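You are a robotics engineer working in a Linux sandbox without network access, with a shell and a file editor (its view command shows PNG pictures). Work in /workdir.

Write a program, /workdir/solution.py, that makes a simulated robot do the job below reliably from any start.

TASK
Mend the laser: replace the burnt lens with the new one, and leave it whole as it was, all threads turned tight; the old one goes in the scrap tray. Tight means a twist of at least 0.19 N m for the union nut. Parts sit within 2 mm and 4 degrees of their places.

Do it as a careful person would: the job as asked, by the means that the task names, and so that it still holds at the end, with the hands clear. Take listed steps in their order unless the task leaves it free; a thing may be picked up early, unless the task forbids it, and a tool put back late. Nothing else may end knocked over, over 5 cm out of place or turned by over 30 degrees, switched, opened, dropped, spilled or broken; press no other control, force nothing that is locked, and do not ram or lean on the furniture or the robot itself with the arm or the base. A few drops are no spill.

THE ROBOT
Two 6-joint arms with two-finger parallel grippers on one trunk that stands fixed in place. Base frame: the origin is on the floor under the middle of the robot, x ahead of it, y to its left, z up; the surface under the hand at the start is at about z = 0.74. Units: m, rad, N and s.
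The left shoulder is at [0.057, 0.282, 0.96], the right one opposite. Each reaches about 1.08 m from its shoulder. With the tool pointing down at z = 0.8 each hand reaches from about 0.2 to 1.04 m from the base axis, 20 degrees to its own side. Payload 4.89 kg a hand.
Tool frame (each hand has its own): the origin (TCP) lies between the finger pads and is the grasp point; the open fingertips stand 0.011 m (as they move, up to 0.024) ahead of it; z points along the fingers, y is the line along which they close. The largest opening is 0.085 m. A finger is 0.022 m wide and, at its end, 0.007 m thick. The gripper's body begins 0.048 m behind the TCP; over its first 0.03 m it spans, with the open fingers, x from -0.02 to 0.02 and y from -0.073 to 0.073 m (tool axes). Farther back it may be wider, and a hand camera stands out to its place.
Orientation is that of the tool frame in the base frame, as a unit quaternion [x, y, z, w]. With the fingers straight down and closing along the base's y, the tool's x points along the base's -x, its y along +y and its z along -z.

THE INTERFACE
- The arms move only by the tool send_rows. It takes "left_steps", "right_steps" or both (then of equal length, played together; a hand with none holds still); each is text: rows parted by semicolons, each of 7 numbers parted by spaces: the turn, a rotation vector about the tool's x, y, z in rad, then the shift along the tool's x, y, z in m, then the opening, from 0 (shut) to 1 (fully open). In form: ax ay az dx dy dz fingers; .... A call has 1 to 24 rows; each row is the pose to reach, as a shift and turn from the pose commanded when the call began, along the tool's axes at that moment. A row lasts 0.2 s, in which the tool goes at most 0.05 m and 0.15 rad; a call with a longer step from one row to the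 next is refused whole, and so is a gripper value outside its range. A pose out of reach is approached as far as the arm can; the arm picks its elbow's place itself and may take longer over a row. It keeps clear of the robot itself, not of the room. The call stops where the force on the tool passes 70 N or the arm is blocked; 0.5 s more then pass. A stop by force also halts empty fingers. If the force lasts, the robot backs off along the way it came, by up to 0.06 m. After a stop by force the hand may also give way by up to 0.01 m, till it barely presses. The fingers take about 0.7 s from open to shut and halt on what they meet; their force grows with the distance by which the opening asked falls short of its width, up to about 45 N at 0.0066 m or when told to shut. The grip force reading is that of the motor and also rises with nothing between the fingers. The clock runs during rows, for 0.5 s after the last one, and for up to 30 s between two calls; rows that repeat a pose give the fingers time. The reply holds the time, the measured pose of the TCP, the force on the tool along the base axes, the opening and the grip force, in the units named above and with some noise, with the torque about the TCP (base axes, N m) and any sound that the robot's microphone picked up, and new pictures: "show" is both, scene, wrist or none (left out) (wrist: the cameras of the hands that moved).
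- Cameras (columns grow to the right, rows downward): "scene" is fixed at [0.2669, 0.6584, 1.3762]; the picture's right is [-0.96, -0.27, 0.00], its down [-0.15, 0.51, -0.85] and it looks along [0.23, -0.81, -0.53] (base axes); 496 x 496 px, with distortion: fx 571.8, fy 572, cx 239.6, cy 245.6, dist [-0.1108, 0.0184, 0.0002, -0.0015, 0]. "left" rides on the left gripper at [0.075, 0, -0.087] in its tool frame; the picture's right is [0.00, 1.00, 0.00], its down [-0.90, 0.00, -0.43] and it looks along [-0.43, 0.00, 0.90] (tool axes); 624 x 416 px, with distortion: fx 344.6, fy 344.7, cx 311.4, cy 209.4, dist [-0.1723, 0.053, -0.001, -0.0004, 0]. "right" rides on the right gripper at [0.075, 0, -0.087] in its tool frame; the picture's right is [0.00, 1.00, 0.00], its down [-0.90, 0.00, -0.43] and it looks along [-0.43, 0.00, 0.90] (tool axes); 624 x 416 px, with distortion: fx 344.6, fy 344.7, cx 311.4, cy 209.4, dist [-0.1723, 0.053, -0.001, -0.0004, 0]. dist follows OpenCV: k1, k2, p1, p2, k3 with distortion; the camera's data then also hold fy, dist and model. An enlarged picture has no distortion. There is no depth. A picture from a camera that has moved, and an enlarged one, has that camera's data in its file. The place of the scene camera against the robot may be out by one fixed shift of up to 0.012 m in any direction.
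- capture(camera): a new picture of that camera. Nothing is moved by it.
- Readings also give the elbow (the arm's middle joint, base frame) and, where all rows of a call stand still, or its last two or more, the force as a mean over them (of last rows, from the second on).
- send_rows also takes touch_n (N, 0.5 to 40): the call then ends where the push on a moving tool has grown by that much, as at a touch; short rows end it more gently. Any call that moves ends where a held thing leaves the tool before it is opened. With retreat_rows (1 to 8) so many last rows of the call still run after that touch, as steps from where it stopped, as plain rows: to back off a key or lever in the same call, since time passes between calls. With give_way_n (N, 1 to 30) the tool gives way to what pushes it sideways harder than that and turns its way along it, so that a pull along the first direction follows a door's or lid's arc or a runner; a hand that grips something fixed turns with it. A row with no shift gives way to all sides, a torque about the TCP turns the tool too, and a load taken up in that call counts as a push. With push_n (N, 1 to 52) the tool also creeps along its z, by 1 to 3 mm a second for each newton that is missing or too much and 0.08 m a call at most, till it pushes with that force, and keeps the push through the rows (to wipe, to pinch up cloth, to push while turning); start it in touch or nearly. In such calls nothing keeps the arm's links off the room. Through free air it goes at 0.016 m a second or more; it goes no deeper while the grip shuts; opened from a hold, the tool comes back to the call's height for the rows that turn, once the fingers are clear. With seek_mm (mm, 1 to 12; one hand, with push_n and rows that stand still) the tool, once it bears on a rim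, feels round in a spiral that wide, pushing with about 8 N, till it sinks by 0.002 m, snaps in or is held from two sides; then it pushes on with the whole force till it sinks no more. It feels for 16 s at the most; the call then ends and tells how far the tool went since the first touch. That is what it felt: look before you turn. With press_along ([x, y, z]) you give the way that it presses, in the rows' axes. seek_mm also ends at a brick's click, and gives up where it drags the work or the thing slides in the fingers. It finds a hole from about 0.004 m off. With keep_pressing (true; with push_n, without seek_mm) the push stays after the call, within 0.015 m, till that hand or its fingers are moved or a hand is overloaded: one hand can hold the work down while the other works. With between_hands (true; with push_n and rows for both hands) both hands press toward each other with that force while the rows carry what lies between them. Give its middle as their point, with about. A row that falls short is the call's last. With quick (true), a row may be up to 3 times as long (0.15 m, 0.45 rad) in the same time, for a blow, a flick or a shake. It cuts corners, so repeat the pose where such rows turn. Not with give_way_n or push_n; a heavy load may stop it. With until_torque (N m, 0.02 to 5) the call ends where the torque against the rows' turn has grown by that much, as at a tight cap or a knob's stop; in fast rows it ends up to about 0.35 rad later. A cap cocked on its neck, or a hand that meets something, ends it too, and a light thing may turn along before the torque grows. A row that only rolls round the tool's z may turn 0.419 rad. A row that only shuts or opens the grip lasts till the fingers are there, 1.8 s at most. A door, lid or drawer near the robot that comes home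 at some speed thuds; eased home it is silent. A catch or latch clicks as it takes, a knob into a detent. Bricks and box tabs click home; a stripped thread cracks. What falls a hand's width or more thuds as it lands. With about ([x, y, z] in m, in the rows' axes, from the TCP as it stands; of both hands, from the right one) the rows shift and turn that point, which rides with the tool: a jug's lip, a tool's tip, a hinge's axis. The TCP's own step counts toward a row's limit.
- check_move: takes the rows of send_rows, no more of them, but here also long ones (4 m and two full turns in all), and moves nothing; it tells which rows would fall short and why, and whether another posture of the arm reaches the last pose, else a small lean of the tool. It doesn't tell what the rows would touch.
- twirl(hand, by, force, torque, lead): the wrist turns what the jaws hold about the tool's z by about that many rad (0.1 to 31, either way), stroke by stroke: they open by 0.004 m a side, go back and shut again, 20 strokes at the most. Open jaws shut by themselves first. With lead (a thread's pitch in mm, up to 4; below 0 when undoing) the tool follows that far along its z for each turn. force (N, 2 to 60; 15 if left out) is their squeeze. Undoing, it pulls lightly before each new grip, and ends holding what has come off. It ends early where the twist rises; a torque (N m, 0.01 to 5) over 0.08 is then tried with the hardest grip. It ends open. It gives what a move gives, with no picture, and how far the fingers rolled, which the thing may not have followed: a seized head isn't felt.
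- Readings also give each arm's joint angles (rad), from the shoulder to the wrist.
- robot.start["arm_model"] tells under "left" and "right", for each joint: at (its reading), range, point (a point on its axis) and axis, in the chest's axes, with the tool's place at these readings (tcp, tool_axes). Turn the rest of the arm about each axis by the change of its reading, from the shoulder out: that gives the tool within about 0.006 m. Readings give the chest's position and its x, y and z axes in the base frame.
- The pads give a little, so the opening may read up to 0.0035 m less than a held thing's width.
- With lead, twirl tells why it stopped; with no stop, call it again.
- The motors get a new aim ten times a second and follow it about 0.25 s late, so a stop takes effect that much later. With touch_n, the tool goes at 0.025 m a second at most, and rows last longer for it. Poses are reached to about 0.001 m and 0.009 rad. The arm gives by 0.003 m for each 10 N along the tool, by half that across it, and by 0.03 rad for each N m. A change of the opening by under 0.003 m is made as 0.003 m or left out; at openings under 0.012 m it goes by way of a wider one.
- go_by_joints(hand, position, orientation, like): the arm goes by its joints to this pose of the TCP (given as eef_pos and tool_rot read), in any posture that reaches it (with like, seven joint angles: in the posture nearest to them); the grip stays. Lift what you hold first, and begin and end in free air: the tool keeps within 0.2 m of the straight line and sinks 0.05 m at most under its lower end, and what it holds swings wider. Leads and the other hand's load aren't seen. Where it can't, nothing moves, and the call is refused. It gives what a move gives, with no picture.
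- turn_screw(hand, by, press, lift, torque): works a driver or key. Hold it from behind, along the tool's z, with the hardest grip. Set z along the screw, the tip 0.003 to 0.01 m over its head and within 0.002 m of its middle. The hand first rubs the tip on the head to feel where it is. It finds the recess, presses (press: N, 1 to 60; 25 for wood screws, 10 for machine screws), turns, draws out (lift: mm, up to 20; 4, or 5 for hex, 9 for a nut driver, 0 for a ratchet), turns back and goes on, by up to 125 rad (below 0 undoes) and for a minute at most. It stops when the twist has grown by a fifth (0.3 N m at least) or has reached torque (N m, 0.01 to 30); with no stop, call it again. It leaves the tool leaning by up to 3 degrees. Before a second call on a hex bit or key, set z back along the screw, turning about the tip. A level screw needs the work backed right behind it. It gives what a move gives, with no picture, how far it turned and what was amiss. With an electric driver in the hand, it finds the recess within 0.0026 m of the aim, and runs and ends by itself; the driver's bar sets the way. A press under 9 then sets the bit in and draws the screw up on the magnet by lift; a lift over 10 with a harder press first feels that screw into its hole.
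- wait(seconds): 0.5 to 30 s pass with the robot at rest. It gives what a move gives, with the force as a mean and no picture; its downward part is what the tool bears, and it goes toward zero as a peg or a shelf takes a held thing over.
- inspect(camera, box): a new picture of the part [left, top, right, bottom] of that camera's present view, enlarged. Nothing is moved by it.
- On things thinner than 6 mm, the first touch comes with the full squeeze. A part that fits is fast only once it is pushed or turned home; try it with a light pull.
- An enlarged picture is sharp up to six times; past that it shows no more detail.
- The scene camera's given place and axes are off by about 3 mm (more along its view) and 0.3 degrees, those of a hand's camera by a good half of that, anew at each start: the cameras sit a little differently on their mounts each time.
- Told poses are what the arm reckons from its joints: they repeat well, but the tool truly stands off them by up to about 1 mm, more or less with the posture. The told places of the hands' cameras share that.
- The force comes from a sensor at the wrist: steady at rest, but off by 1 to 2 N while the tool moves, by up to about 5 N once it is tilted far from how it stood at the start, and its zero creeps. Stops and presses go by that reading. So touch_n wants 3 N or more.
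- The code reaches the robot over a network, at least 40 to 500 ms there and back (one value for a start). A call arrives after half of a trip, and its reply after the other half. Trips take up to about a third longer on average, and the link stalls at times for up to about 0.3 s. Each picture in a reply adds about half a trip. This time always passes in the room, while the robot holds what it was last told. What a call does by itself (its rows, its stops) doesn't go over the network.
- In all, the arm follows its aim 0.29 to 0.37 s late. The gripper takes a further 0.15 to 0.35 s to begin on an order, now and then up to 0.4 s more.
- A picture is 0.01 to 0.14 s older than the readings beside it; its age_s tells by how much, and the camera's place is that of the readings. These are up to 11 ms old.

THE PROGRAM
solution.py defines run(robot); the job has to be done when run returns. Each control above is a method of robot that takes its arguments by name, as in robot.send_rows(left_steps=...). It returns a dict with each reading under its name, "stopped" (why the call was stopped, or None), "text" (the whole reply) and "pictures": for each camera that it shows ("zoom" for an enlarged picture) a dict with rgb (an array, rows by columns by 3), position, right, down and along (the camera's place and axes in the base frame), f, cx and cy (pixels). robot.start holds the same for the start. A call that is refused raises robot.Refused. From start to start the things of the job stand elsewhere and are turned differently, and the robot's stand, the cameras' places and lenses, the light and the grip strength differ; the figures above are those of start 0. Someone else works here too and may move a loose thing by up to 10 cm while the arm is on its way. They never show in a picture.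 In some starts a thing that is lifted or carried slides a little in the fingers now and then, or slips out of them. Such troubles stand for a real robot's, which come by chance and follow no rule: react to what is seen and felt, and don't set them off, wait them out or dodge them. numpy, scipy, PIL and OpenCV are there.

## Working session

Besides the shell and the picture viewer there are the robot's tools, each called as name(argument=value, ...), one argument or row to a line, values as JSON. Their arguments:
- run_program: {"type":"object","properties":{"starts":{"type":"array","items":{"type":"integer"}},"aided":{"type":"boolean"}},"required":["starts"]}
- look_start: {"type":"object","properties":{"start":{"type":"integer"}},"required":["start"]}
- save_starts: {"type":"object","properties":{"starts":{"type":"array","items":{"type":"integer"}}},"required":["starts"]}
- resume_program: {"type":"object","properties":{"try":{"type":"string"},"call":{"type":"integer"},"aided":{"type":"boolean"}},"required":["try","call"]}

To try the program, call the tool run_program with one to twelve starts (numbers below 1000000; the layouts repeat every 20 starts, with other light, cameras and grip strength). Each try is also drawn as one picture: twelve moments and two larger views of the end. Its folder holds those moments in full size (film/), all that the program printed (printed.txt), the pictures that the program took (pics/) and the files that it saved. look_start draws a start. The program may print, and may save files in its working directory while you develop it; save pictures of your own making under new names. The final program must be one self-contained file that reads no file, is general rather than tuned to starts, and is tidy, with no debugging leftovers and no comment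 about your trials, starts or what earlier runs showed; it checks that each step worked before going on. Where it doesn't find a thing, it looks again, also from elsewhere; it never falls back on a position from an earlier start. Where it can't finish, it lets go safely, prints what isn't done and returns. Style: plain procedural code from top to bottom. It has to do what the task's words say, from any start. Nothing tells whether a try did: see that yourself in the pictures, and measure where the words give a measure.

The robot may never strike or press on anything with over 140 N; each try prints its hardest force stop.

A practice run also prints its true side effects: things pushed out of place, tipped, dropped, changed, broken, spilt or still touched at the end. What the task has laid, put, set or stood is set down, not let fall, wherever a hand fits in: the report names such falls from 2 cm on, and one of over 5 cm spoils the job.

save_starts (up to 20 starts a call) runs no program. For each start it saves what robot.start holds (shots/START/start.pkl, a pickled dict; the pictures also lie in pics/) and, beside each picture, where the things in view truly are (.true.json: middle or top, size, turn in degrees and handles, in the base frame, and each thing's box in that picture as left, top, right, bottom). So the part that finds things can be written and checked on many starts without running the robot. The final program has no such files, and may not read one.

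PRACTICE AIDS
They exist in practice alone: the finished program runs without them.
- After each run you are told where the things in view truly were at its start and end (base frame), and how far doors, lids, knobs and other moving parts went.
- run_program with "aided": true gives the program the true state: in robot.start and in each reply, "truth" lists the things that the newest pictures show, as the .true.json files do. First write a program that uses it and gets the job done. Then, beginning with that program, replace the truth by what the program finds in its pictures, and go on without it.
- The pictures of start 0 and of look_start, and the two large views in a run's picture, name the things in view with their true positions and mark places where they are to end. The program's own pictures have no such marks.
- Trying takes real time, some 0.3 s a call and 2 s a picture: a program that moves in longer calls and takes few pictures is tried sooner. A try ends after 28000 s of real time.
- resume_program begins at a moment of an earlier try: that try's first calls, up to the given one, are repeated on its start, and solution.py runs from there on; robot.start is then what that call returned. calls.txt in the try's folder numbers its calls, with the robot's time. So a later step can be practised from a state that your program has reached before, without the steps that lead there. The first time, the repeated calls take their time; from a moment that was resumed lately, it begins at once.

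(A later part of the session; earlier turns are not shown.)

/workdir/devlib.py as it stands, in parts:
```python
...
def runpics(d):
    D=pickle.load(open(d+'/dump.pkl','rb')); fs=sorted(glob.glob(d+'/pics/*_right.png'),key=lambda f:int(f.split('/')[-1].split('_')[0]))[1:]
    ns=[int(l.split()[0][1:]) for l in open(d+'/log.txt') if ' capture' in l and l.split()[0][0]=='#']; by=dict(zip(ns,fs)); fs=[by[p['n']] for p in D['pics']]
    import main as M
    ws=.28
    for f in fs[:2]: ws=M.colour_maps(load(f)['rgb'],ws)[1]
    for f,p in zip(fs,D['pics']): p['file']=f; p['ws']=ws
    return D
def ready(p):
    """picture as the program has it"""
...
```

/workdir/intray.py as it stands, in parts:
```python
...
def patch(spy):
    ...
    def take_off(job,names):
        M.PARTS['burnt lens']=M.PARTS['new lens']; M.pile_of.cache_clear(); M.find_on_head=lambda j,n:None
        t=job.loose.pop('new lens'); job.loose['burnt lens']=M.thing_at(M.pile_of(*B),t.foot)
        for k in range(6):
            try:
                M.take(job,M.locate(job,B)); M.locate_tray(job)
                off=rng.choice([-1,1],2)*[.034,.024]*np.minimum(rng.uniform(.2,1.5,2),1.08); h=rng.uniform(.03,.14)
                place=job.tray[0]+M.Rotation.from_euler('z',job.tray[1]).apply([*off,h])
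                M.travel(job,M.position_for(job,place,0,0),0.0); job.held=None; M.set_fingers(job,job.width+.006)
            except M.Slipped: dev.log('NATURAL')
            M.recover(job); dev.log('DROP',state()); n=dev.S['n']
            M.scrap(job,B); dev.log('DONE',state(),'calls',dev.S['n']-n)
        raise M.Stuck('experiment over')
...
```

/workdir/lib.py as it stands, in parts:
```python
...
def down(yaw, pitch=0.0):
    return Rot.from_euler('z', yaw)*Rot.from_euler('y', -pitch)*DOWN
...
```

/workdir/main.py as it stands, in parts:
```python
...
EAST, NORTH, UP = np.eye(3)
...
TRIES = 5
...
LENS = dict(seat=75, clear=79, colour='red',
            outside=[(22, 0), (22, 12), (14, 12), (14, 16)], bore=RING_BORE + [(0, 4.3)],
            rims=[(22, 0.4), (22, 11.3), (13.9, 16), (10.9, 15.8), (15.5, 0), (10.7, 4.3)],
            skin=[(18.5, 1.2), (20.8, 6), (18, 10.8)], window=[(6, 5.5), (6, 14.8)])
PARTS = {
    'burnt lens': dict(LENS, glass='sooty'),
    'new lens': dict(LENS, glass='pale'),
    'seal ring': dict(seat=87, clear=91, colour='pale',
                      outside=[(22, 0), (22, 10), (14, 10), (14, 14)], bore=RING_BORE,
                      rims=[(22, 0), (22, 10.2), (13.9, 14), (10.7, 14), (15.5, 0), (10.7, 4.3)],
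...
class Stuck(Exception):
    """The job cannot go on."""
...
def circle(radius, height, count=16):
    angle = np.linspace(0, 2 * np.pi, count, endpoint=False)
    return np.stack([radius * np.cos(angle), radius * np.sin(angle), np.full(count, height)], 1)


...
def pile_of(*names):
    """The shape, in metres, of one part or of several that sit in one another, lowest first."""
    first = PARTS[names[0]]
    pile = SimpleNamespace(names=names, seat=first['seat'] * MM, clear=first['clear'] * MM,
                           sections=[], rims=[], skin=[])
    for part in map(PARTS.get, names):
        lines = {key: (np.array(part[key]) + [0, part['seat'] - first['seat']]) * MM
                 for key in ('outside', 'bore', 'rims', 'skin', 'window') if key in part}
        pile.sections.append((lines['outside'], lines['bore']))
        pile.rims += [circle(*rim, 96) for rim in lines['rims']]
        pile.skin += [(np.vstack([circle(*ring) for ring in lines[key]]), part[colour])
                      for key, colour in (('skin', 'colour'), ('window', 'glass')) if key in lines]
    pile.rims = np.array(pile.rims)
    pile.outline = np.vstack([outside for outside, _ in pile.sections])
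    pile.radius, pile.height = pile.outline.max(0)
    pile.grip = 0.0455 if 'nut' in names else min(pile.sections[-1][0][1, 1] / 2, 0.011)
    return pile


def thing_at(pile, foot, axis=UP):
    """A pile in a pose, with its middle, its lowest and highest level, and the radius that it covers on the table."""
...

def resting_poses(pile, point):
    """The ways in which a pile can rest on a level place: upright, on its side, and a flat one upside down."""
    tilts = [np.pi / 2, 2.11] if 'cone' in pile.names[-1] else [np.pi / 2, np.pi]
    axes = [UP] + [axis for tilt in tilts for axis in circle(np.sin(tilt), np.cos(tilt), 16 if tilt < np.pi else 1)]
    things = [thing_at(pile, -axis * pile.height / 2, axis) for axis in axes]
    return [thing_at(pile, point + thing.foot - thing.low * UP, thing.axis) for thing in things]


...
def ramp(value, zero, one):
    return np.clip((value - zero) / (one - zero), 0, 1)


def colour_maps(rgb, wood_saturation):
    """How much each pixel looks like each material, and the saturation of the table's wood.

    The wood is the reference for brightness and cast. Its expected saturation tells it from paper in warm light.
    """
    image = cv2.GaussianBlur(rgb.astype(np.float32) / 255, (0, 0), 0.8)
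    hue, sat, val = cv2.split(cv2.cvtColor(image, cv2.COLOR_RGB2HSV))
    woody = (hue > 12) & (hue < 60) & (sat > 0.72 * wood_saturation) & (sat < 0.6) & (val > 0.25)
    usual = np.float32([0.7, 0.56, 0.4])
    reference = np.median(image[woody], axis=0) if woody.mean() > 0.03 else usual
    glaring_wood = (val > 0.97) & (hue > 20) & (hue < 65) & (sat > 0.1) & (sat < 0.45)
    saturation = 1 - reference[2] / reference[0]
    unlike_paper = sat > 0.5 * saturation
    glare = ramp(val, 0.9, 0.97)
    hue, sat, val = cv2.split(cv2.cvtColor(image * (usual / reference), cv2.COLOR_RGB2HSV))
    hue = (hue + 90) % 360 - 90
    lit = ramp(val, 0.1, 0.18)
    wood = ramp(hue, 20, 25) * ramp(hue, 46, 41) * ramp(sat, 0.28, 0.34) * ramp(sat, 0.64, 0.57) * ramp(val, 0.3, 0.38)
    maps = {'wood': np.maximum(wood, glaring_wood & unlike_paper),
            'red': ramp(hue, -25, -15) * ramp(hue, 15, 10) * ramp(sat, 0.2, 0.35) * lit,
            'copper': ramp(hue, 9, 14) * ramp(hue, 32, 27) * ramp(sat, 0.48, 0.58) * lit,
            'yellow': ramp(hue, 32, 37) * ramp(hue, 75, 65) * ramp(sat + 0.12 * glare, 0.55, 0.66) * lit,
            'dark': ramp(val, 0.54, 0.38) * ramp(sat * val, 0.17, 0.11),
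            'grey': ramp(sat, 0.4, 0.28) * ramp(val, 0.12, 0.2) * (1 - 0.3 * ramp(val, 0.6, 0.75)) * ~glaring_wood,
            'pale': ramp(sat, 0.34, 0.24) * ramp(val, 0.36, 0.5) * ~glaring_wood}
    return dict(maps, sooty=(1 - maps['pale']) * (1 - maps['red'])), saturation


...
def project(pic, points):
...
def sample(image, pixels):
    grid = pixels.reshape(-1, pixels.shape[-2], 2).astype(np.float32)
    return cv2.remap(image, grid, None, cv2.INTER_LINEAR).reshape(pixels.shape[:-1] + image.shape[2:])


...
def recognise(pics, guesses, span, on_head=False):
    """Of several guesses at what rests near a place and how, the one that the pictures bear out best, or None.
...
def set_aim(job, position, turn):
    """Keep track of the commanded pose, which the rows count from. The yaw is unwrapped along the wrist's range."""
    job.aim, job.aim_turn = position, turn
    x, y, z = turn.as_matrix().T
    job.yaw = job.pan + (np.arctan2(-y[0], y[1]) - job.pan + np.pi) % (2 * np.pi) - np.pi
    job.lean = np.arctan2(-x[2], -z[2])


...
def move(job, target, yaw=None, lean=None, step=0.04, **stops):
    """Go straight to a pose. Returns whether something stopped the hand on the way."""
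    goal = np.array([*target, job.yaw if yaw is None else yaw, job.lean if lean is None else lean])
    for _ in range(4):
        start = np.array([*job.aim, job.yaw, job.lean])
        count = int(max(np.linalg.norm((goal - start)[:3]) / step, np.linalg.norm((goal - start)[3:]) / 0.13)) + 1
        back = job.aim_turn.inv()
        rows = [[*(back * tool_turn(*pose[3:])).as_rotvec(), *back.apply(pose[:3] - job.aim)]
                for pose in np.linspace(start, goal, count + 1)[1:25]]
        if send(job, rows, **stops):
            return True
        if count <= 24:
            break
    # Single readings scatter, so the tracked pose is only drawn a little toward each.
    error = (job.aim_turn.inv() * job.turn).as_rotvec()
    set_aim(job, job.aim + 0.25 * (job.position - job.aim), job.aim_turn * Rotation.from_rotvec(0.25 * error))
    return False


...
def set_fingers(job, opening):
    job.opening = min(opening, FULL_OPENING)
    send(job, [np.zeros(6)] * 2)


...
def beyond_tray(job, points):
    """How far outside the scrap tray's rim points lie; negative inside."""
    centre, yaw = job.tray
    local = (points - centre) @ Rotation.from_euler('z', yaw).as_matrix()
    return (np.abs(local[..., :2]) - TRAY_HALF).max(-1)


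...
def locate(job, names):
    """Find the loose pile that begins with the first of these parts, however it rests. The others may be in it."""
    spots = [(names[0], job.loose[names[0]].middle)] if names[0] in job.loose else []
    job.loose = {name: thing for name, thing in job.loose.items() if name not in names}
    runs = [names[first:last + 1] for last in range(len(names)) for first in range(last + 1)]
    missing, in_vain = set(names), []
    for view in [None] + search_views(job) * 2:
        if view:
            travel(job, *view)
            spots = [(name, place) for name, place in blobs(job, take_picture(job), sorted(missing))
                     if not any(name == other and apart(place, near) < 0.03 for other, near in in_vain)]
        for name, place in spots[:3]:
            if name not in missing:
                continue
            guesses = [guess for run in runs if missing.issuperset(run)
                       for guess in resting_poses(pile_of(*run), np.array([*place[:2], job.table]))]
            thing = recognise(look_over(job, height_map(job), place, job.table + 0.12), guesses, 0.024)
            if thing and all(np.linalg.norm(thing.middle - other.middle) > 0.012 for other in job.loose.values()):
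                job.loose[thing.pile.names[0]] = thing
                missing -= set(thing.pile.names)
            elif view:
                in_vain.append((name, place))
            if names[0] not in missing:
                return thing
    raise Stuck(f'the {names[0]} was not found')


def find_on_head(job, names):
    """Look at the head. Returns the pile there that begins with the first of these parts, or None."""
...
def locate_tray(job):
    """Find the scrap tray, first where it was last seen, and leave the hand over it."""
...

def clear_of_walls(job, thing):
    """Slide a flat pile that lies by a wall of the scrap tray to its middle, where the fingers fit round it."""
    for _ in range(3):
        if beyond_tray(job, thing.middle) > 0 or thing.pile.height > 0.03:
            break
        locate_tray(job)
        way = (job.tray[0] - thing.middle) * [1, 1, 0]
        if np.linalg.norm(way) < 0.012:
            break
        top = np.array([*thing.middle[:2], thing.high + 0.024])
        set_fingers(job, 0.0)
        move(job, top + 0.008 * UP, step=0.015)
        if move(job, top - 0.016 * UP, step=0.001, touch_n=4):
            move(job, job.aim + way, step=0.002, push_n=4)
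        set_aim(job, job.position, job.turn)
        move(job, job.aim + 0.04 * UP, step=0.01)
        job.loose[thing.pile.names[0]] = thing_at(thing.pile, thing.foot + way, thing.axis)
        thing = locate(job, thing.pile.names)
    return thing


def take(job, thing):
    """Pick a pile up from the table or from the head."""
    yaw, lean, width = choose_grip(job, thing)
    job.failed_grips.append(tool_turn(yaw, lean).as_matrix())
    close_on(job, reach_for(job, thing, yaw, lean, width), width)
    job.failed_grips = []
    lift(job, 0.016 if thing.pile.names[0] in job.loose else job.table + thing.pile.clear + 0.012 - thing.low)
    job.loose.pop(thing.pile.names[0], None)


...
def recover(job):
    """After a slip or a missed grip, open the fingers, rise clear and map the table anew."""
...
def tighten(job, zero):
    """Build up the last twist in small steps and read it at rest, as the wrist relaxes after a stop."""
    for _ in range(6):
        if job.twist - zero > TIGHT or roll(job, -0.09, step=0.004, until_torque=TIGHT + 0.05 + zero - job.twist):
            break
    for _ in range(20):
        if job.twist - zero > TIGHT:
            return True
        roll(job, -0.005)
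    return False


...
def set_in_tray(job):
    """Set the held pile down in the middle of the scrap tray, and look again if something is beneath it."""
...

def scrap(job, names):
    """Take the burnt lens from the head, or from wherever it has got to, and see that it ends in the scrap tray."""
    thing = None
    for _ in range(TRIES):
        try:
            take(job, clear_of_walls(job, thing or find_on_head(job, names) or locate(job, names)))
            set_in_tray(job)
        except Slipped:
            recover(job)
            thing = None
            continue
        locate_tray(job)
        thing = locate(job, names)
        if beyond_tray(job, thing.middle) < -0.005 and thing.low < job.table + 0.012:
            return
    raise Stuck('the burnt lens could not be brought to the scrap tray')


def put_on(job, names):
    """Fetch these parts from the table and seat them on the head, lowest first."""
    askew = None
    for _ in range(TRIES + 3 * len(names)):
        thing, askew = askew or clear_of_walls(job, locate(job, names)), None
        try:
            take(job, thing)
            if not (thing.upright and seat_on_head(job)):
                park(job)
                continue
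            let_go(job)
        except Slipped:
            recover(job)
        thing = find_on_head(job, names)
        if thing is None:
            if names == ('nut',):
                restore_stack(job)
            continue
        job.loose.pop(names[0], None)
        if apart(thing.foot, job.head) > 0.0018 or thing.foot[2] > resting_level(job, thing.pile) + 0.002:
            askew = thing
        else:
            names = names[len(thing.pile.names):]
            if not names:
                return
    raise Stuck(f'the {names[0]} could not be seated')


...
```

View /workdir/o.png

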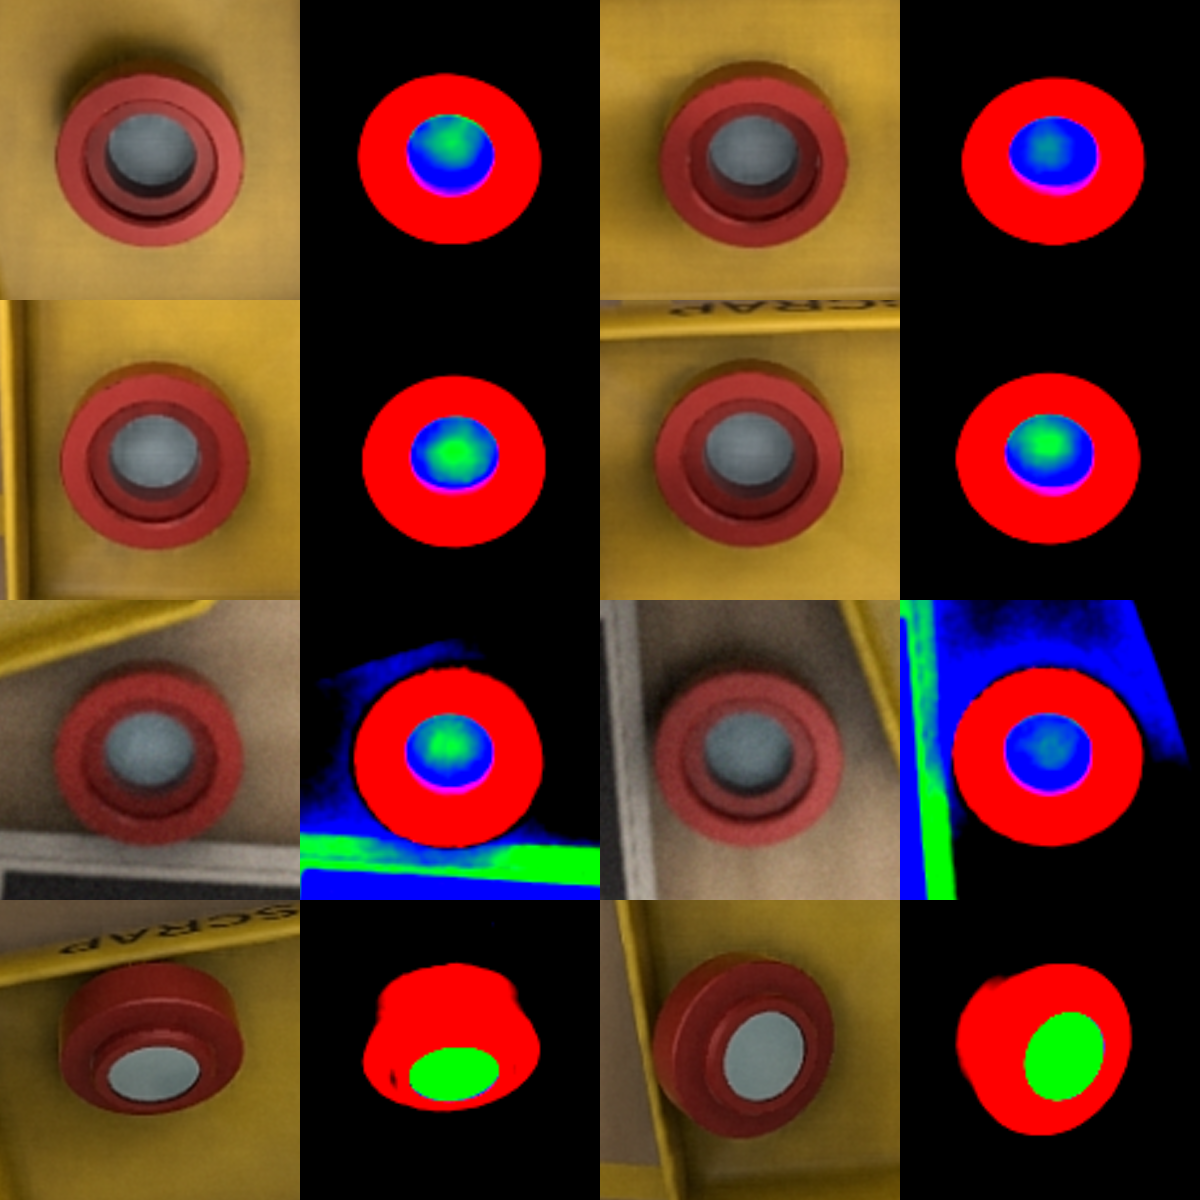

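```bash
cd /workdir && cat > t27.py <<'E'
import numpy as np, cv2, glob, os, pickle, devlib as L, main as M
from collections import defaultdict
R=defaultdict(list)
for d in sorted(glob.glob('runs/0[23]*_start*')):
    if not os.path.exists(d+'/dump.pkl'): continue
    try: D=L.runpics(d)
    except Exception as e: continue
    cnt=defaultdict(int)
    for p in D['pics']:
        if p.get('held') or 'full' not in p: continue
        for n in ('new lens','burnt lens'):
            t=p['full'].get(n)
            if not t or 'centre' not in t: continue
            c=np.array(t['centre']); tilt=t.get('tilt',0)
            if tilt not in (0,180) or np.hypot(*(c-p['position'])[:2])>.02 or not .08<p['position'][2]-c[2]<.14 or p['width']<.08: continue
            if c[2]>.77 and n=='new lens' and False: continue
            key=(n,tilt,c[2]>.8)
            if cnt[key]>=2: continue
            cnt[key]+=1
            q=L.ready(p); rgb=q['rgb']
            image=cv2.GaussianBlur(rgb.astype(np.float32)/255,(0,0),.8); hue,sat,val=cv2.split(cv2.cvtColor(image,cv2.COLOR_RGB2HSV))
            woody=(hue>12)&(hue<60)&(sat>.72*p['ws'])&(sat<.6)&(val>.25); usual=np.float32([.7,.56,.4]); ref=np.median(image[woody],axis=0) if woody.mean()>.03 else usual
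            hsv=cv2.cvtColor(image*(usual/ref),cv2.COLOR_RGB2HSV)
            z=c[2]+(.0068 if tilt==0 else .0025); px=M.project(q,M.circle(.005,0)+[*c[:2],z])[None]
            ring=M.project(q,M.circle(.018,0)+[*c[:2],c[2]+(.004 if tilt==0 else .008)])[None]
            if M.sample(q['red'],ring).mean()<.7: continue
            R[key].append((*np.median(M.sample(hsv,px)[0],0),M.sample(q['pale'],px).mean(),M.sample(q['grey'],px).mean(),M.sample(q['red'],px).mean(),d))
for k,v in sorted(R.items()):
    a=np.array([x[:6] for x in v]); print(k,len(v))
    for i,n in enumerate('h s v pale grey red'.split()): print('   ',n,np.round(np.percentile(a[:,i],[0,5,25,50,75,95,100]),2))
E
python t27.py
```

```text
('burnt lens', 0, np.False_) 56
    h [15.75 25.99 26.86 27.61 28.74 29.61 30.84]
    s [0.17 0.23 0.27 0.29 0.31 0.32 0.35]
    v [0.2  0.21 0.24 0.27 0.29 0.32 0.35]
    pale [0.   0.01 0.02 0.04 0.05 0.1  0.12]
    grey [0.28 0.4  0.6  0.72 0.84 1.   1.  ]
    red [0. 0. 0. 0. 0. 0. 0.]
('burnt lens', 180, np.False_) 6
    h [23.58 23.65 23.91 24.28 24.59 25.37 25.63]
    s [0.36 0.36 0.36 0.37 0.38 0.4  0.41]
    v [0.2  0.2  0.21 0.21 0.22 0.23 0.23]
    pale [0. 0. 0. 0. 0. 0. 0.]
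    grey [0.02 0.06 0.18 0.25 0.34 0.37 0.37]
    red [0. 0. 0. 0. 0. 0. 0.]
('new lens', 0, np.False_) 112
    h [ 28.55 127.91 172.73 175.99 180.8  185.12 189.03]
    s [0.02 0.08 0.11 0.12 0.13 0.14 0.16]
    v [0.53 0.59 0.63 0.69 0.78 0.88 1.32]
    pale [1. 1. 1. 1. 1. 1. 1.]
    grey [0.7  0.7  0.72 0.83 0.93 1.   1.  ]
    red [0. 0. 0. 0. 0. 0. 0.]
('new lens', 0, np.True_) 12
    h [ 78.85 102.2  172.03 175.12 177.18 184.85 187.07]
    s [0.05 0.05 0.11 0.13 0.13 0.15 0.16]
    v [0.61 0.61 0.63 0.7  0.75 0.85 0.87]
    pale [1. 1. 1. 1. 1. 1. 1.]
    grey [0.71 0.72 0.75 0.81 0.94 0.98 0.98]
    red [0. 0. 0. 0. 0. 0. 0.]
('new lens', 180, np.False_) 6
    h [164.68 165.44 168.39 171.85 175.41 176.66 176.85]
    s [0.08 0.08 0.09 0.09 0.09 0.1  0.1 ]
    v [0.38 0.38 0.39 0.42 0.44 0.45 0.45]
    pale [0.18 0.2  0.26 0.4  0.54 0.64 0.68]
    grey [1. 1. 1. 1. 1. 1. 1.]
    red [0. 0. 0. 0. 0. 0. 0.]
```

```bash
cd /workdir && sed -i 's/not .08<p/not .04<p/; s/M.sample(q\[.grey.\],px).mean()/np.median(M.sample(hsv,px)[0],0)@[0,-1,1]/; s/pale grey red/pale v-s red/' t27.py && python t27.py | grep -E "lens|v-s|pale"
```

```text
('burnt lens', 0, np.False_) 56
    pale [0.   0.01 0.02 0.04 0.05 0.1  0.12]
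    v-s [-0.14 -0.1  -0.05 -0.02  0.01  0.07  0.18]
('burnt lens', 180, np.False_) 6
    pale [0. 0. 0. 0. 0. 0. 0.]
    v-s [-0.21 -0.2  -0.18 -0.15 -0.14 -0.13 -0.13]
('new lens', 0, np.False_) 112
    pale [1. 1. 1. 1. 1. 1. 1.]
    v-s [0.38 0.47 0.51 0.56 0.65 0.84 1.23]
('new lens', 0, np.True_) 58
    pale [1. 1. 1. 1. 1. 1. 1.]
    v-s [0.42 0.42 0.47 0.52 0.56 0.69 0.82]
('new lens', 180, np.False_) 6
    pale [0.18 0.2  0.26 0.4  0.54 0.64 0.68]
    v-s [0.29 0.29 0.3  0.32 0.35 0.36 0.36]
```

```bash
cd /workdir && cat > t28.py <<'E'
import numpy as np, cv2, glob, os, pickle, devlib as L, main as M
R=[]
for d in sorted(glob.glob('runs/0[123]*_start*')):
    if not os.path.exists(d+'/dump.pkl'): continue
    try: D=L.runpics(d); h=D['job']['head']
    except Exception as e: continue
    for p in D['pics']:
        if h is None or p.get('held') or 'width' not in p or p['width']<.08 or np.hypot(*(h-p['position'])[:2])>.01 or not .865<p['position'][2]<.925: continue
        q=L.ready(p); rgb=q['rgb']
        ring=M.project(q,M.circle(.018,0)+[*h[:2],.827])[None]
        if M.sample(q['red'],ring).mean()<.8: continue
        image=cv2.GaussianBlur(rgb.astype(np.float32)/255,(0,0),.8); hue,sat,val=cv2.split(cv2.cvtColor(image,cv2.COLOR_RGB2HSV))
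        woody=(hue>12)&(hue<60)&(sat>.72*p['ws'])&(sat<.6)&(val>.25); usual=np.float32([.7,.56,.4]); ref=np.median(image[woody],axis=0) if woody.mean()>.03 else usual
        hsv=cv2.cvtColor(image*(usual/ref),cv2.COLOR_RGB2HSV)
        m=np.median(M.sample(hsv,M.project(q,M.circle(.006,0)+[*h[:2],.830])[None])[0],0); R.append((m[2]-m[1],m[2],m[1]))
R=np.array(sorted(R)); print(len(R)); print(np.round(R[:,0],2)); print(np.round(R[R[:,0]<.35][-8:],2))
E
python t28.py
```

```text
124
[-0.24 -0.23 -0.23 -0.22 -0.22 -0.21 -0.21 -0.21 -0.21 -0.2  -0.19 -0.19
 -0.19 -0.19 -0.18 -0.18 -0.18 -0.18 -0.17 -0.17 -0.17 -0.17 -0.17 -0.16
 -0.16 -0.16 -0.15 -0.15 -0.15 -0.15 -0.15 -0.14 -0.13 -0.13 -0.13 -0.13
 -0.13 -0.13 -0.12 -0.12 -0.11 -0.11 -0.1  -0.1  -0.1  -0.09 -0.08 -0.07
 -0.07 -0.07 -0.05 -0.04 -0.04 -0.04 -0.02 -0.02 -0.02 -0.02 -0.02 -0.01
 -0.01 -0.   -0.   -0.    0.42  0.43  0.43  0.43  0.43  0.44  0.44  0.44
  0.45  0.45  0.45  0.46  0.46  0.46  0.47  0.48  0.48  0.48  0.48  0.48
  0.49  0.49  0.5   0.5   0.5   0.5   0.51  0.51  0.51  0.51  0.52  0.52
  0.52  0.52  0.52  0.53  0.53  0.53  0.54  0.54  0.54  0.54  0.54  0.55
  0.55  0.55  0.56  0.56  0.57  0.58  0.59  0.59  0.6   0.61  0.62  0.63
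  0.65  0.69  0.72  0.83]
[[-0.02  0.27  0.29]
 [-0.02  0.29  0.3 ]
 [-0.02  0.28  0.3 ]
 [-0.01  0.29  0.31]
 [-0.01  0.3   0.3 ]
 [-0.    0.29  0.3 ]
 [-0.    0.29  0.3 ]
 [-0.    0.29  0.29]]
```

```bash
cd /workdir && python - <<'E'
s=open('main.py').read()
s=s.replace("dict(LENS, glass='pale')","dict(LENS, glass='glassy')")
s=s.replace("""            'pale': ramp(sat, 0.34, 0.24) * ramp(val, 0.36, 0.5) * ~glaring_wood}
    return dict(maps, sooty=(1 - maps['pale']) * (1 - maps['red'])), saturation
""","""            'pale': ramp(sat, 0.34, 0.24) * ramp(val, 0.36, 0.5) * ~glaring_wood,
            'glassy': ramp(sat, 0.34, 0.24) * ramp(val - sat, 0.14, 0.28)}
    return dict(maps, sooty=(1 - maps['glassy']) * (1 - maps['red'])), saturation
""")
s=s.replace('''def resting_poses(pile, point):
    """The ways in which a pile can rest on a level place: upright, on its side, and a flat one upside down."""
    tilts = [np.pi / 2, 2.11] if 'cone' in pile.names[-1] else [np.pi / 2, np.pi]
''','''def resting_poses(pile, point, by_a_wall):
    """The ways in which a pile can rest: upright, on its side, and a flat one upside down or leaning on a low wall."""
    tilts = [np.pi / 2, 2.11 if 'cone' in pile.names[-1] else np.pi]
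    if by_a_wall and pile.flat:
        tilts += [0.55, np.pi - 0.55]
''')
s=s.replace("""    pile.radius, pile.height = pile.outline.max(0)
""","""    pile.radius, pile.height = pile.outline.max(0)
    pile.flat = pile.height < 0.03
""")
s=s.replace("""            guesses = [guess for run in runs if missing.issuperset(run)
                       for guess in resting_poses(pile_of(*run), np.array([*place[:2], job.table]))]
""","""            by_a_wall = job.tray is not None and abs(beyond_tray(job, place)) < 0.035
            guesses = [guess for run in runs if missing.issuperset(run)
                       for guess in resting_poses(pile_of(*run), np.array([*place[:2], job.table]), by_a_wall)]
""")
s=s.replace("or thing.pile.height > 0.03:","or not thing.pile.flat:")
open('main.py','w').write(s)
E
cat > t29.py <<'E'
import numpy as np, cv2, glob, os, sys, devlib as L, main as M
from multiprocessing import Pool
def one(d):
    out=[]
    try: D=L.runpics(d)
    except Exception as e: return out
    P=D['pics']
    for a,b in zip(P,P[1:]):
        if a['held'] or b['held'] or b['n']!=a['n']+2 or np.linalg.norm(a['position']-b['position'])>.004 or a['position'][2]>.95 or a['width']<.08: continue
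        for n in ('new lens','burnt lens'):
            t=b['full'].get(n)
            if not t or 'centre' not in t: continue
            c=np.array(t['centre'])
            if c[2]>.78 or np.hypot(*(c-b['position'])[:2])>.03: continue
            pics=[L.ready(a),L.ready(b)]; r=[]
            if M.sample(pics[1]['red'],M.project(pics[1],M.circle(.016,0)+c)[None]).mean()<.3: continue
            for name,wall in ((n,False),(n,True),({'new lens':'burnt lens','burnt lens':'new lens'}[n],True)):
                th=M.recognise(pics,M.resting_poses(M.pile_of(name),np.array([*c[:2],.74])+[.004,-.003,0],wall),.024)
                r.append(None if th is None else (round(np.linalg.norm(th.middle-c)*1000,1),int(round(np.degrees(np.arccos(np.clip(th.axis[2],-1,1)))))))
            out.append((d[5:],b['n'],n[:3],t['tilt'],*r))
    return out
if __name__=='__main__':
    with Pool(os.cpu_count()) as p: R=sum(p.map(one,sorted(glob.glob(sys.argv[1]))),[])
    ok=lambda r,t: r is not None and r[0]<3 and abs(r[1]-t)<6
    print(len(R),'plain ok',sum(ok(r[4],r[3]) for r in R),'wall ok',sum(ok(r[5],r[3]) for r in R),'confused',sum(r[6] is not None for r in R))
    for r in R:
        if not (ok(r[4],r[3]) and ok(r[5],r[3])) or r[6] is not None: print(r)
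E
nproc; time OMP_NUM_THREADS=1 python t29.py 'runs/03[0-6]_start*' | sed 's/np.float64//g'
```

```text
2
Still running in the background as job /tmp/bash_jobs.1000/919619440c24 (pid 8771).
```

```bash
cat /tmp/bash_jobs.1000/919619440c24/stdout /tmp/bash_jobs.1000/919619440c24/stderr
```

```text
2
119 plain ok 110 wall ok 117 confused 2
('030_start3007', 153, 'bur', 180, ((1.2), 180), ((1.1), 180), ((46.2), 0))
('030_start3007', 180, 'bur', 180, ((2.0), 180), ((2.1), 180), ((46.7), 0))
('032_start11006', 32, 'new', 0, ((3.0), 0), ((3.0), 0), None)
('033_start14004', 32, 'new', 0, ((3.6), 0), ((3.6), 0), None)
('035_start16007', 150, 'new', 147, ((3.0), 162), ((0.4), 146), None)
('035_start16007', 169, 'new', 147, None, ((0.8), 147), None)
('035_start16007', 188, 'new', 147, None, ((0.6), 147), None)
('035_start16007', 202, 'new', 147, ((3.2), 166), ((0.3), 146), None)
('036_start16007', 246, 'new', 30, ((3.2), 29), ((0.4), 31), None)
('036_start16007', 270, 'new', 29, ((0.6), 35), ((0.5), 30), None)
('036_start16011', 162, 'new', 29, None, ((0.5), 29), None)

real	11m31.480s
user	15m10.668s
sys	0m18.860s
```

```bash
cd /workdir && python - <<'E'
s=open('main.py').read()
old=s[s.index('def clear_of_walls'):s.index('def take(job, thing)')]
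new='''def clear_of_walls(job, thing):
    """Slide a flat pile that lies by a wall of the scrap tray to its middle, where the fingers fit round it.

    One that leans on a wall is first tried as it is. Returns the pile as it then lies.
    """
    for _ in range(3):
        if not thing.pile.flat or beyond_tray(job, thing.middle) > 0:
            break
        locate_tray(job)
        way = (job.tray[0] - thing.middle) * [1, 1, 0]
        if np.linalg.norm(way) < 0.014 or (abs(thing.axis[2]) < 1 and not job.failed_grips):
            break
        top = np.array([*thing.middle[:2], thing.high + 0.024])
        set_fingers(job, 0.0)
        move(job, top + 0.008 * UP, step=0.015)
        if move(job, top - 0.016 * UP, step=0.001, touch_n=4):
            move(job, job.aim + way, step=0.002, push_n=4)
            set_aim(job, job.position, job.turn)
        move(job, job.aim + 0.04 * UP, step=0.01)
        job.loose[thing.pile.names[0]] = thing_at(thing.pile, thing.foot + way, thing.axis)
        thing, job.failed_grips = locate(job, thing.pile.names), []
    return thing


'''
s=s.replace(old,new)
old=s[s.index('def scrap(job'):s.index('def put_on(job')]
new='''def scrap(job, names):
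    """Take the burnt lens from the head, or from wherever it has got to, and see that it ends in the scrap tray."""
    thing = None
    for tries_left in reversed(range(TRIES)):
        try:
            take(job, clear_of_walls(job, thing or find_on_head(job, names) or locate(job, names)))
            set_in_tray(job)
        except Slipped:
            recover(job)
            thing = None
            if tries_left:
                continue
        locate_tray(job)
        thing = locate(job, names)
        if beyond_tray(job, thing.middle) < -0.005 and thing.low < job.table + 0.012:
            return
    raise Stuck('the burnt lens could not be brought to the scrap tray')


'''
s=s.replace(old,new)
open('main.py','w').write(s)
h=open('intray.py').read()
h=h.replace("M.PARTS['burnt lens']=M.PARTS['new lens'];","M.PARTS['burnt lens']=dict(M.PARTS['new lens'],clear=153);").replace("range(6)","range(4)")
open('intray.py','w').write(h)
E
printf "import sys\nsys.path.insert(0,'/workdir')\nfrom intray import run\n" > solution.py
```

```text
(no output)
```

run_program(
  starts=[16022,16025,16027,16031,16034],
  aided=true,
)

```text
start 16022: the program ran to its end; ended at 620 s after 383 calls; force stops 0; side effects: none; picture: runs/037_start16022/film.png
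truly, at the start (base frame, m): new lens middle [0.418, 0.096, 0.748], turned -71.0 degrees; outer cone middle [0.43, -0.035, 0.876], turned -90.0 degrees; union nut middle [0.43, -0.035, 0.839], turned -90.0 degrees; scrap tray top [0.5, -0.183, 0.744], turned 65.0 degrees; sample box left lid wing middle [0.593, -0.398, 0.741], turned to 0.0 degrees (shut 90.0, open 0.0); sample box left back ear middle [0.499, -0.389, 0.741], turned to 0.0 degrees (shut 90.0, open 0.0); sample box lid middle [0.591, -0.5, 0.741], turned to 0.0 degrees (shut 90.0, open 0.0); box leaflet middle [0.819, -0.5, 0.873], turned -90.0 degrees; black sample mount middle [0.45, -0.3, 0.75], turned -90.0 degrees; sample box lid flap middle [0.677, -0.5, 0.741], turned to 0.0 degrees (shut 90.0, open 0.0); sample box back wall middle [0.5, -0.5, 0.741], turned to -0.0 degrees (shut 90.0, open 0.0); head leaflet middle [0.723, -0.049, 0.873], turned -96.0 degrees; sample box left side middle [0.403, -0.389, 0.741], turned to 0.0 degrees (shut 90.0, open 0.0); blue tray middle [0.505, 0.308, 0.757], turned -90.0 degrees; scrap tray middle [0.5, -0.183, 0.752], turned -115.0 degrees; nozzle tip middle [0.355, 0.212, 0.756], turned 90.0 degrees
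truly, at the end (base frame, m): new lens middle [0.501, -0.181, 0.752], turned -176.0 degrees; outer cone middle [0.43, -0.035, 0.876], turned -90.0 degrees; union nut middle [0.43, -0.035, 0.839], turned -90.0 degrees; scrap tray top [0.501, -0.181, 0.744], turned 66.0 degrees; scrap tray middle [0.501, -0.181, 0.752], turned -114.0 degrees; black sample mount middle [0.45, -0.3, 0.75], turned -90.0 degrees; head leaflet middle [0.723, -0.049, 0.873], turned -96.0 degrees; green sample mount middle [0.34, -0.3, 0.75], turned -90.0 degrees; sample box left back ear middle [0.499, -0.389, 0.741], turned to 0.0 degrees (shut 90.0, open 0.0); sample box left side middle [0.403, -0.389, 0.741], turned to 0.0 degrees (shut 90.0, open 0.0); sample box left lid wing middle [0.593, -0.398, 0.741], turned to 0.0 degrees (shut 90.0, open 0.0); sample box left front ear middle [0.306, -0.389, 0.741], turned to 0.0 degrees (shut 90.0, open 0.0); blue tray middle [0.505, 0.308, 0.757], turned -90.0 degrees; sample box back wall middle [0.5, -0.5, 0.741], turned to -0.0 degrees (shut 90.0, open 0.0); sample box lid middle [0.591, -0.5, 0.741], turned to 0.0 degrees (shut 90.0, open 0.0); nozzle tip middle [0.355, 0.262, 0.756], turned 90.0 degrees
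truly, parts that move: sample box left lid wing turns from 90 (shut) to 0 (open) degrees: 0 at the start, 0 to 0 on the way, 0 at the end; sample box left back ear turns from 90 (shut) to 0 (open) degrees: 0 at the start, 0 to 0 on the way, 0 at the end; sample box lid turns from 90 (shut) to 0 (open) degrees: 0 at the start, 0 to 0 on the way, 0 at the end; sample box lid flap turns from 90 (shut) to 0 (open) degrees: 0 at the start, 0 to 0 on the way, 0 at the end; sample box back wall turns from 90 (shut) to 0 (open) degrees: -0 at the start, -0 to -0 on the way, -0 at the end; sample box left side turns from 90 (shut) to 0 (open) degrees: 0 at the start, 0 to 0 on the way, 0 at the end; sample box right lid wing turns from 90 (shut) to 0 (open) degrees: 0 at the start, 0 to 0 on the way, 0 at the end; sample box right back ear turns from 90 (shut) to 0 (open) degrees: 0 at the start, 0 to 0 on the way, 0 at the end
Stopped: experiment over. Not done: unscrew the nut; take the rings and cones off; put the burnt lens in the scrap tray; fit the new lens; put the rings and cones back; put the nut back; tighten the nut.

start 16025: the program ran to its end; ended at 625 s after 383 calls; force stops 0; side effects: none; picture: runs/037_start16025/film.png
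truly, at the start (base frame, m): new lens middle [0.342, -0.055, 0.748], turned -134.0 degrees; outer cone middle [0.43, 0.065, 0.876], turned -90.0 degrees; union nut middle [0.43, 0.065, 0.839], turned -90.0 degrees; scrap tray top [0.502, -0.073, 0.744], turned 81.0 degrees; sample box left lid wing middle [0.593, -0.298, 0.741], turned to 0.0 degrees (shut 90.0, open 0.0); sample box left back ear middle [0.499, -0.289, 0.741], turned to 0.0 degrees (shut 90.0, open 0.0); sample box lid middle [0.591, -0.4, 0.741], turned to 0.0 degrees (shut 90.0, open 0.0); box leaflet middle [0.819, -0.4, 0.873], turned -90.0 degrees; black sample mount middle [0.45, -0.2, 0.75], turned -90.0 degrees; sample box back wall middle [0.5, -0.4, 0.741], turned to -0.0 degrees (shut 90.0, open 0.0); sample box lid flap middle [0.677, -0.4, 0.741], turned to 0.0 degrees (shut 90.0, open 0.0); head leaflet middle [0.704, 0.057, 0.873], turned -98.0 degrees; sample box left side middle [0.403, -0.289, 0.741], turned to 0.0 degrees (shut 90.0, open 0.0); scrap tray middle [0.502, -0.073, 0.752], turned -99.0 degrees; sample box middle [0.403, -0.4, 0.741], turned -90.0 degrees; sample box right lid wing middle [0.593, -0.502, 0.741], turned to 0.0 degrees (shut 90.0, open 0.0)
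truly, at the end (base frame, m): new lens middle [0.497, -0.095, 0.752], turned 87.0 degrees; outer cone middle [0.43, 0.065, 0.876], turned -90.0 degrees; union nut middle [0.43, 0.065, 0.839], turned -90.0 degrees; scrap tray top [0.497, -0.096, 0.744], turned 80.0 degrees; scrap tray middle [0.497, -0.096, 0.752], turned -100.0 degrees; black sample mount middle [0.45, -0.2, 0.75], turned -90.0 degrees; head leaflet middle [0.704, 0.057, 0.873], turned -98.0 degrees; green sample mount middle [0.34, -0.2, 0.75], turned -90.0 degrees; sample box left back ear middle [0.499, -0.289, 0.741], turned to 0.0 degrees (shut 90.0, open 0.0); sample box left side middle [0.403, -0.289, 0.741], turned to 0.0 degrees (shut 90.0, open 0.0); sample box left lid wing middle [0.593, -0.298, 0.741], turned to 0.0 degrees (shut 90.0, open 0.0); blue tray middle [0.505, 0.408, 0.757], turned -90.0 degrees; nozzle tip middle [0.355, 0.362, 0.756], turned 90.0 degrees; sample box left front ear middle [0.306, -0.289, 0.741], turned to 0.0 degrees (shut 90.0, open 0.0); nozzle tip middle [0.305, 0.362, 0.756], turned 90.0 degrees; nozzle tip middle [0.355, 0.312, 0.756], turned 90.0 degrees
truly, parts that move: sample box left lid wing turns from 90 (shut) to 0 (open) degrees: 0 at the start, 0 to 0 on the way, 0 at the end; sample box left back ear turns from 90 (shut) to 0 (open) degrees: 0 at the start, 0 to 0 on the way, 0 at the end; sample box lid turns from 90 (shut) to 0 (open) degrees: 0 at the start, 0 to 0 on the way, 0 at the end; sample box back wall turns from 90 (shut) to 0 (open) degrees: -0 at the start, -0 to -0 on the way, -0 at the end; sample box lid flap turns from 90 (shut) to 0 (open) degrees: 0 at the start, 0 to 0 on the way, 0 at the end; sample box left side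 turns from 90 (shut) to 0 (open) degrees: 0 at the start, 0 to 0 on the way, 0 at the end; sample box right lid wing turns from 90 (shut) to 0 (open) degrees: 0 at the start, 0 to 0 on the way, 0 at the end; sample box left front ear turns from 90 (shut) to 0 (open) degrees: 0 at the start, 0 to 0 on the way, 0 at the end
Stopped: experiment over. Not done: unscrew the nut; take the rings and cones off; put the burnt lens in the scrap tray; fit the new lens; put the rings and cones back; put the nut back; tighten the nut.

start 16027: the program ran to its end; ended at 620 s after 411 calls; force stops 0; side effects: none; picture: runs/037_start16027/film.png
truly, at the start (base frame, m): new lens middle [0.809, -0.054, 0.748], turned 102.0 degrees; outer cone middle [0.78, 0.065, 0.876], turned -90.0 degrees; union nut middle [0.78, 0.065, 0.839], turned -90.0 degrees; scrap tray top [0.906, -0.086, 0.744], turned 91.0 degrees; nozzle tip middle [0.605, 0.312, 0.756], turned 90.0 degrees; nozzle tip middle [0.655, 0.312, 0.756], turned 90.0 degrees; nozzle tip middle [0.705, 0.312, 0.756], turned 90.0 degrees; nozzle tip middle [0.605, 0.362, 0.756], turned 90.0 degrees; nozzle tip middle [0.655, 0.362, 0.756], turned 90.0 degrees; sample box left front ear middle [0.656, -0.289, 0.741], turned to 0.0 degrees (shut 90.0, open 0.0); nozzle tip middle [0.705, 0.362, 0.756], turned 90.0 degrees; sample box inner wall middle [0.612, -0.4, 0.741], turned to 0.0 degrees (shut 90.0, open 0.0); sample box wall top middle [0.634, -0.4, 0.741], turned to 0.0 degrees (shut 90.0, open 0.0); green sample mount middle [0.69, -0.2, 0.75], turned -90.0 degrees; sample box front wall middle [0.657, -0.4, 0.741], turned to -0.0 degrees (shut 90.0, open 0.0); sample box left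 side middle [0.753, -0.289, 0.741], turned to 0.0 degrees (shut 90.0, open 0.0)
truly, at the end (base frame, m): new lens middle [0.901, -0.116, 0.752], turned 89.0 degrees; outer cone middle [0.78, 0.065, 0.876], turned -90.0 degrees; union nut middle [0.78, 0.065, 0.839], turned -90.0 degrees; scrap tray top [0.903, -0.114, 0.744], turned 95.0 degrees; scrap tray middle [0.903, -0.114, 0.752], turned -85.0 degrees; black sample mount middle [0.8, -0.2, 0.75], turned -90.0 degrees; sample box left back ear middle [0.849, -0.289, 0.741], turned to 0.0 degrees (shut 90.0, open 0.0); sample box left lid wing middle [0.943, -0.298, 0.741], turned to 0.0 degrees (shut 90.0, open 0.0); green sample mount middle [0.69, -0.2, 0.75], turned -90.0 degrees; head leaflet middle [1.115, 0.069, 0.873], turned -84.0 degrees; sample box left side middle [0.753, -0.289, 0.741], turned to 0.0 degrees (shut 90.0, open 0.0); sample box lid middle [0.941, -0.4, 0.741], turned to 0.0 degrees (shut 90.0, open 0.0); sample box back wall middle [0.85, -0.4, 0.741], turned to -0.0 degrees (shut 90.0, open 0.0); sample box left front ear middle [0.656, -0.289, 0.741], turned to 0.0 degrees (shut 90.0, open 0.0); sample box lid flap middle [1.027, -0.4, 0.741], turned to 0.0 degrees (shut 90.0, open 0.0); sample box middle [0.753, -0.4, 0.741], turned -90.0 degrees
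truly, parts that move: sample box left front ear turns from 90 (shut) to 0 (open) degrees: 0 at the start, 0 to 0 on the way, 0 at the end; sample box inner wall turns from 90 (shut) to 0 (open) degrees: 0 at the start, 0 to 0 on the way, 0 at the end; sample box wall top turns from 90 (shut) to 0 (open) degrees: 0 at the start, 0 to 0 on the way, 0 at the end; sample box front wall turns from 90 (shut) to 0 (open) degrees: -0 at the start, -0 to -0 on the way, -0 at the end; sample box left side turns from 90 (shut) to 0 (open) degrees: 0 at the start, 0 to 0 on the way, 0 at the end; sample box right front ear turns from 90 (shut) to 0 (open) degrees: 0 at the start, 0 to 0 on the way, 0 at the end; sample box left back ear turns from 90 (shut) to 0 (open) degrees: 0 at the start, 0 to 0 on the way, 0 at the end; sample box right side turns from 90 (shut) to 0 (open) degrees: 0 at the start, 0 to 0 on the way, 0 at the end
Stopped: experiment over. Not done: unscrew the nut; take the rings and cones off; put the burnt lens in the scrap tray; fit the new lens; put the rings and cones back; put the nut back; tighten the nut.

start 16031: the program ran to its end; ended at 662 s after 413 calls; force stops 0; side effects: none; picture: runs/037_start16031/film.png
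truly, at the start (base frame, m): new lens middle [0.62, 0.089, 0.748], turned 39.0 degrees; outer cone middle [0.53, 0.065, 0.876], turned -90.0 degrees; union nut middle [0.53, 0.065, 0.839], turned -90.0 degrees; scrap tray top [0.651, -0.093, 0.744], turned 100.0 degrees; black sample mount middle [0.55, -0.2, 0.75], turned -90.0 degrees; nozzle tip middle [0.455, 0.312, 0.756], turned 90.0 degrees; scrap tray middle [0.651, -0.093, 0.752], turned -80.0 degrees; green sample mount middle [0.44, -0.2, 0.75], turned -90.0 degrees; nozzle tip middle [0.405, 0.312, 0.756], turned 90.0 degrees; nozzle tip middle [0.455, 0.362, 0.756], turned 90.0 degrees; nozzle tip middle [0.405, 0.362, 0.756], turned 90.0 degrees; nozzle tip middle [0.355, 0.312, 0.756], turned 90.0 degrees; nozzle tip middle [0.355, 0.362, 0.756], turned 90.0 degrees; sample box left side middle [0.503, -0.289, 0.741], turned to 0.0 degrees (shut 90.0, open 0.0); sample box left back ear middle [0.599, -0.289, 0.741], turned to 0.0 degrees (shut 90.0, open 0.0); blue tray middle [0.605, 0.408, 0.757], turned -90.0 degrees
truly, at the end (base frame, m): new lens middle [0.66, -0.077, 0.752], turned -114.0 degrees; outer cone middle [0.53, 0.065, 0.876], turned -90.0 degrees; union nut middle [0.53, 0.065, 0.839], turned -90.0 degrees; scrap tray top [0.66, -0.078, 0.744], turned 100.0 degrees; scrap tray middle [0.66, -0.078, 0.752], turned -80.0 degrees; head leaflet middle [0.848, 0.076, 0.873], turned -84.0 degrees; black sample mount middle [0.55, -0.2, 0.75], turned -90.0 degrees; sample box left back ear middle [0.599, -0.289, 0.741], turned to 0.0 degrees (shut 90.0, open 0.0); sample box left lid wing middle [0.693, -0.298, 0.741], turned to 0.0 degrees (shut 90.0, open 0.0); green sample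 mount middle [0.44, -0.2, 0.75], turned -90.0 degrees; sample box left side middle [0.503, -0.289, 0.741], turned to 0.0 degrees (shut 90.0, open 0.0); nozzle tip middle [0.455, 0.362, 0.756], turned 90.0 degrees; nozzle tip middle [0.405, 0.362, 0.756], turned 90.0 degrees; nozzle tip middle [0.355, 0.362, 0.756], turned 90.0 degrees; nozzle tip middle [0.455, 0.312, 0.756], turned 90.0 degrees; nozzle tip middle [0.405, 0.312, 0.756], turned 90.0 degrees
truly, parts that move: sample box left side turns from 90 (shut) to 0 (open) degrees: 0 at the start, 0 to 0 on the way, 0 at the end; sample box left back ear turns from 90 (shut) to 0 (open) degrees: 0 at the start, 0 to 0 on the way, 0 at the end; sample box left front ear turns from 90 (shut) to 0 (open) degrees: 0 at the start, 0 to 0 on the way, 0 at the end; sample box left lid wing turns from 90 (shut) to 0 (open) degrees: 0 at the start, 0 to 0 on the way, 0 at the end; sample box lid turns from 90 (shut) to 0 (open) degrees: 0 at the start, 0 to 0 on the way, 0 at the end; sample box back wall turns from 90 (shut) to 0 (open) degrees: -0 at the start, -0 to -0 on the way, -0 at the end; sample box lid flap turns from 90 (shut) to 0 (open) degrees: 0 at the start, 0 to 0 on the way, 0 at the end
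Stopped: experiment over. Not done: unscrew the nut; take the rings and cones off; put the burnt lens in the scrap tray; fit the new lens; put the rings and cones back; put the nut back; tighten the nut.

start 16034: the program ran to its end; ended at 567 s after 387 calls; force stops 0; side effects: none; picture: runs/037_start16034/film.png
truly, at the start (base frame, m): new lens middle [0.467, 0.149, 0.748], turned 4.0 degrees; outer cone middle [0.43, 0.015, 0.876], turned -90.0 degrees; union nut middle [0.43, 0.015, 0.839], turned -90.0 degrees; scrap tray top [0.507, -0.143, 0.744], turned 85.0 degrees; blue tray middle [0.505, 0.358, 0.757], turned -90.0 degrees; scrap tray middle [0.507, -0.143, 0.752], turned -95.0 degrees; nozzle tip middle [0.355, 0.312, 0.756], turned 90.0 degrees; black sample mount middle [0.45, -0.25, 0.75], turned -90.0 degrees; nozzle tip middle [0.355, 0.262, 0.756], turned 90.0 degrees; head leaflet middle [0.756, 0.024, 0.873], turned -93.0 degrees; nozzle tip middle [0.305, 0.312, 0.756], turned 90.0 degrees; sample box left back ear middle [0.499, -0.339, 0.741], turned to 0.0 degrees (shut 90.0, open 0.0); nozzle tip middle [0.305, 0.262, 0.756], turned 90.0 degrees; sample box left lid wing middle [0.593, -0.348, 0.741], turned to 0.0 degrees (shut 90.0, open 0.0); green sample mount middle [0.34, -0.25, 0.75], turned -90.0 degrees
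truly, at the end (base frame, m): new lens middle [0.506, -0.15, 0.752], turned -68.0 degrees; outer cone middle [0.43, 0.015, 0.876], turned -90.0 degrees; union nut middle [0.43, 0.015, 0.839], turned -90.0 degrees; scrap tray top [0.506, -0.148, 0.744], turned 85.0 degrees; scrap tray middle [0.506, -0.148, 0.752], turned -95.0 degrees; black sample mount middle [0.45, -0.25, 0.75], turned -90.0 degrees; green sample mount middle [0.34, -0.25, 0.75], turned -90.0 degrees; sample box left back ear middle [0.499, -0.339, 0.741], turned to 0.0 degrees (shut 90.0, open 0.0); head leaflet middle [0.756, 0.024, 0.873], turned -93.0 degrees; sample box left side middle [0.403, -0.339, 0.741], turned to 0.0 degrees (shut 90.0, open 0.0); sample box left lid wing middle [0.593, -0.348, 0.741], turned to 0.0 degrees (shut 90.0, open 0.0); blue tray middle [0.505, 0.358, 0.757], turned -90.0 degrees; sample box left front ear middle [0.306, -0.339, 0.741], turned to 0.0 degrees (shut 90.0, open 0.0); nozzle tip middle [0.355, 0.312, 0.756], turned 90.0 degrees; sample box back wall middle [0.5, -0.45, 0.741], turned to -0.0 degrees (shut 90.0, open 0.0); sample box lid middle [0.591, -0.45, 0.741], turned to 0.0 degrees (shut 90.0, open 0.0)
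truly, parts that move: sample box left back ear turns from 90 (shut) to 0 (open) degrees: 0 at the start, 0 to 0 on the way, 0 at the end; sample box left lid wing turns from 90 (shut) to 0 (open) degrees: 0 at the start, 0 to 0 on the way, 0 at the end; sample box left side turns from 90 (shut) to 0 (open) degrees: 0 at the start, 0 to 0 on the way, 0 at the end; sample box left front ear turns from 90 (shut) to 0 (open) degrees: 0 at the start, 0 to 0 on the way, 0 at the end; sample box back wall turns from 90 (shut) to 0 (open) degrees: -0 at the start, -0 to -0 on the way, -0 at the end; sample box lid turns from 90 (shut) to 0 (open) degrees: 0 at the start, 0 to 0 on the way, 0 at the end; sample box lid flap turns from 90 (shut) to 0 (open) degrees: 0 at the start, 0 to 0 on the way, 0 at the end
Stopped: experiment over. Not done: unscrew the nut; take the rings and cones off; put the burnt lens in the scrap tray; fit the new lens; put the rings and cones back; put the nut back; tighten the nut.
```

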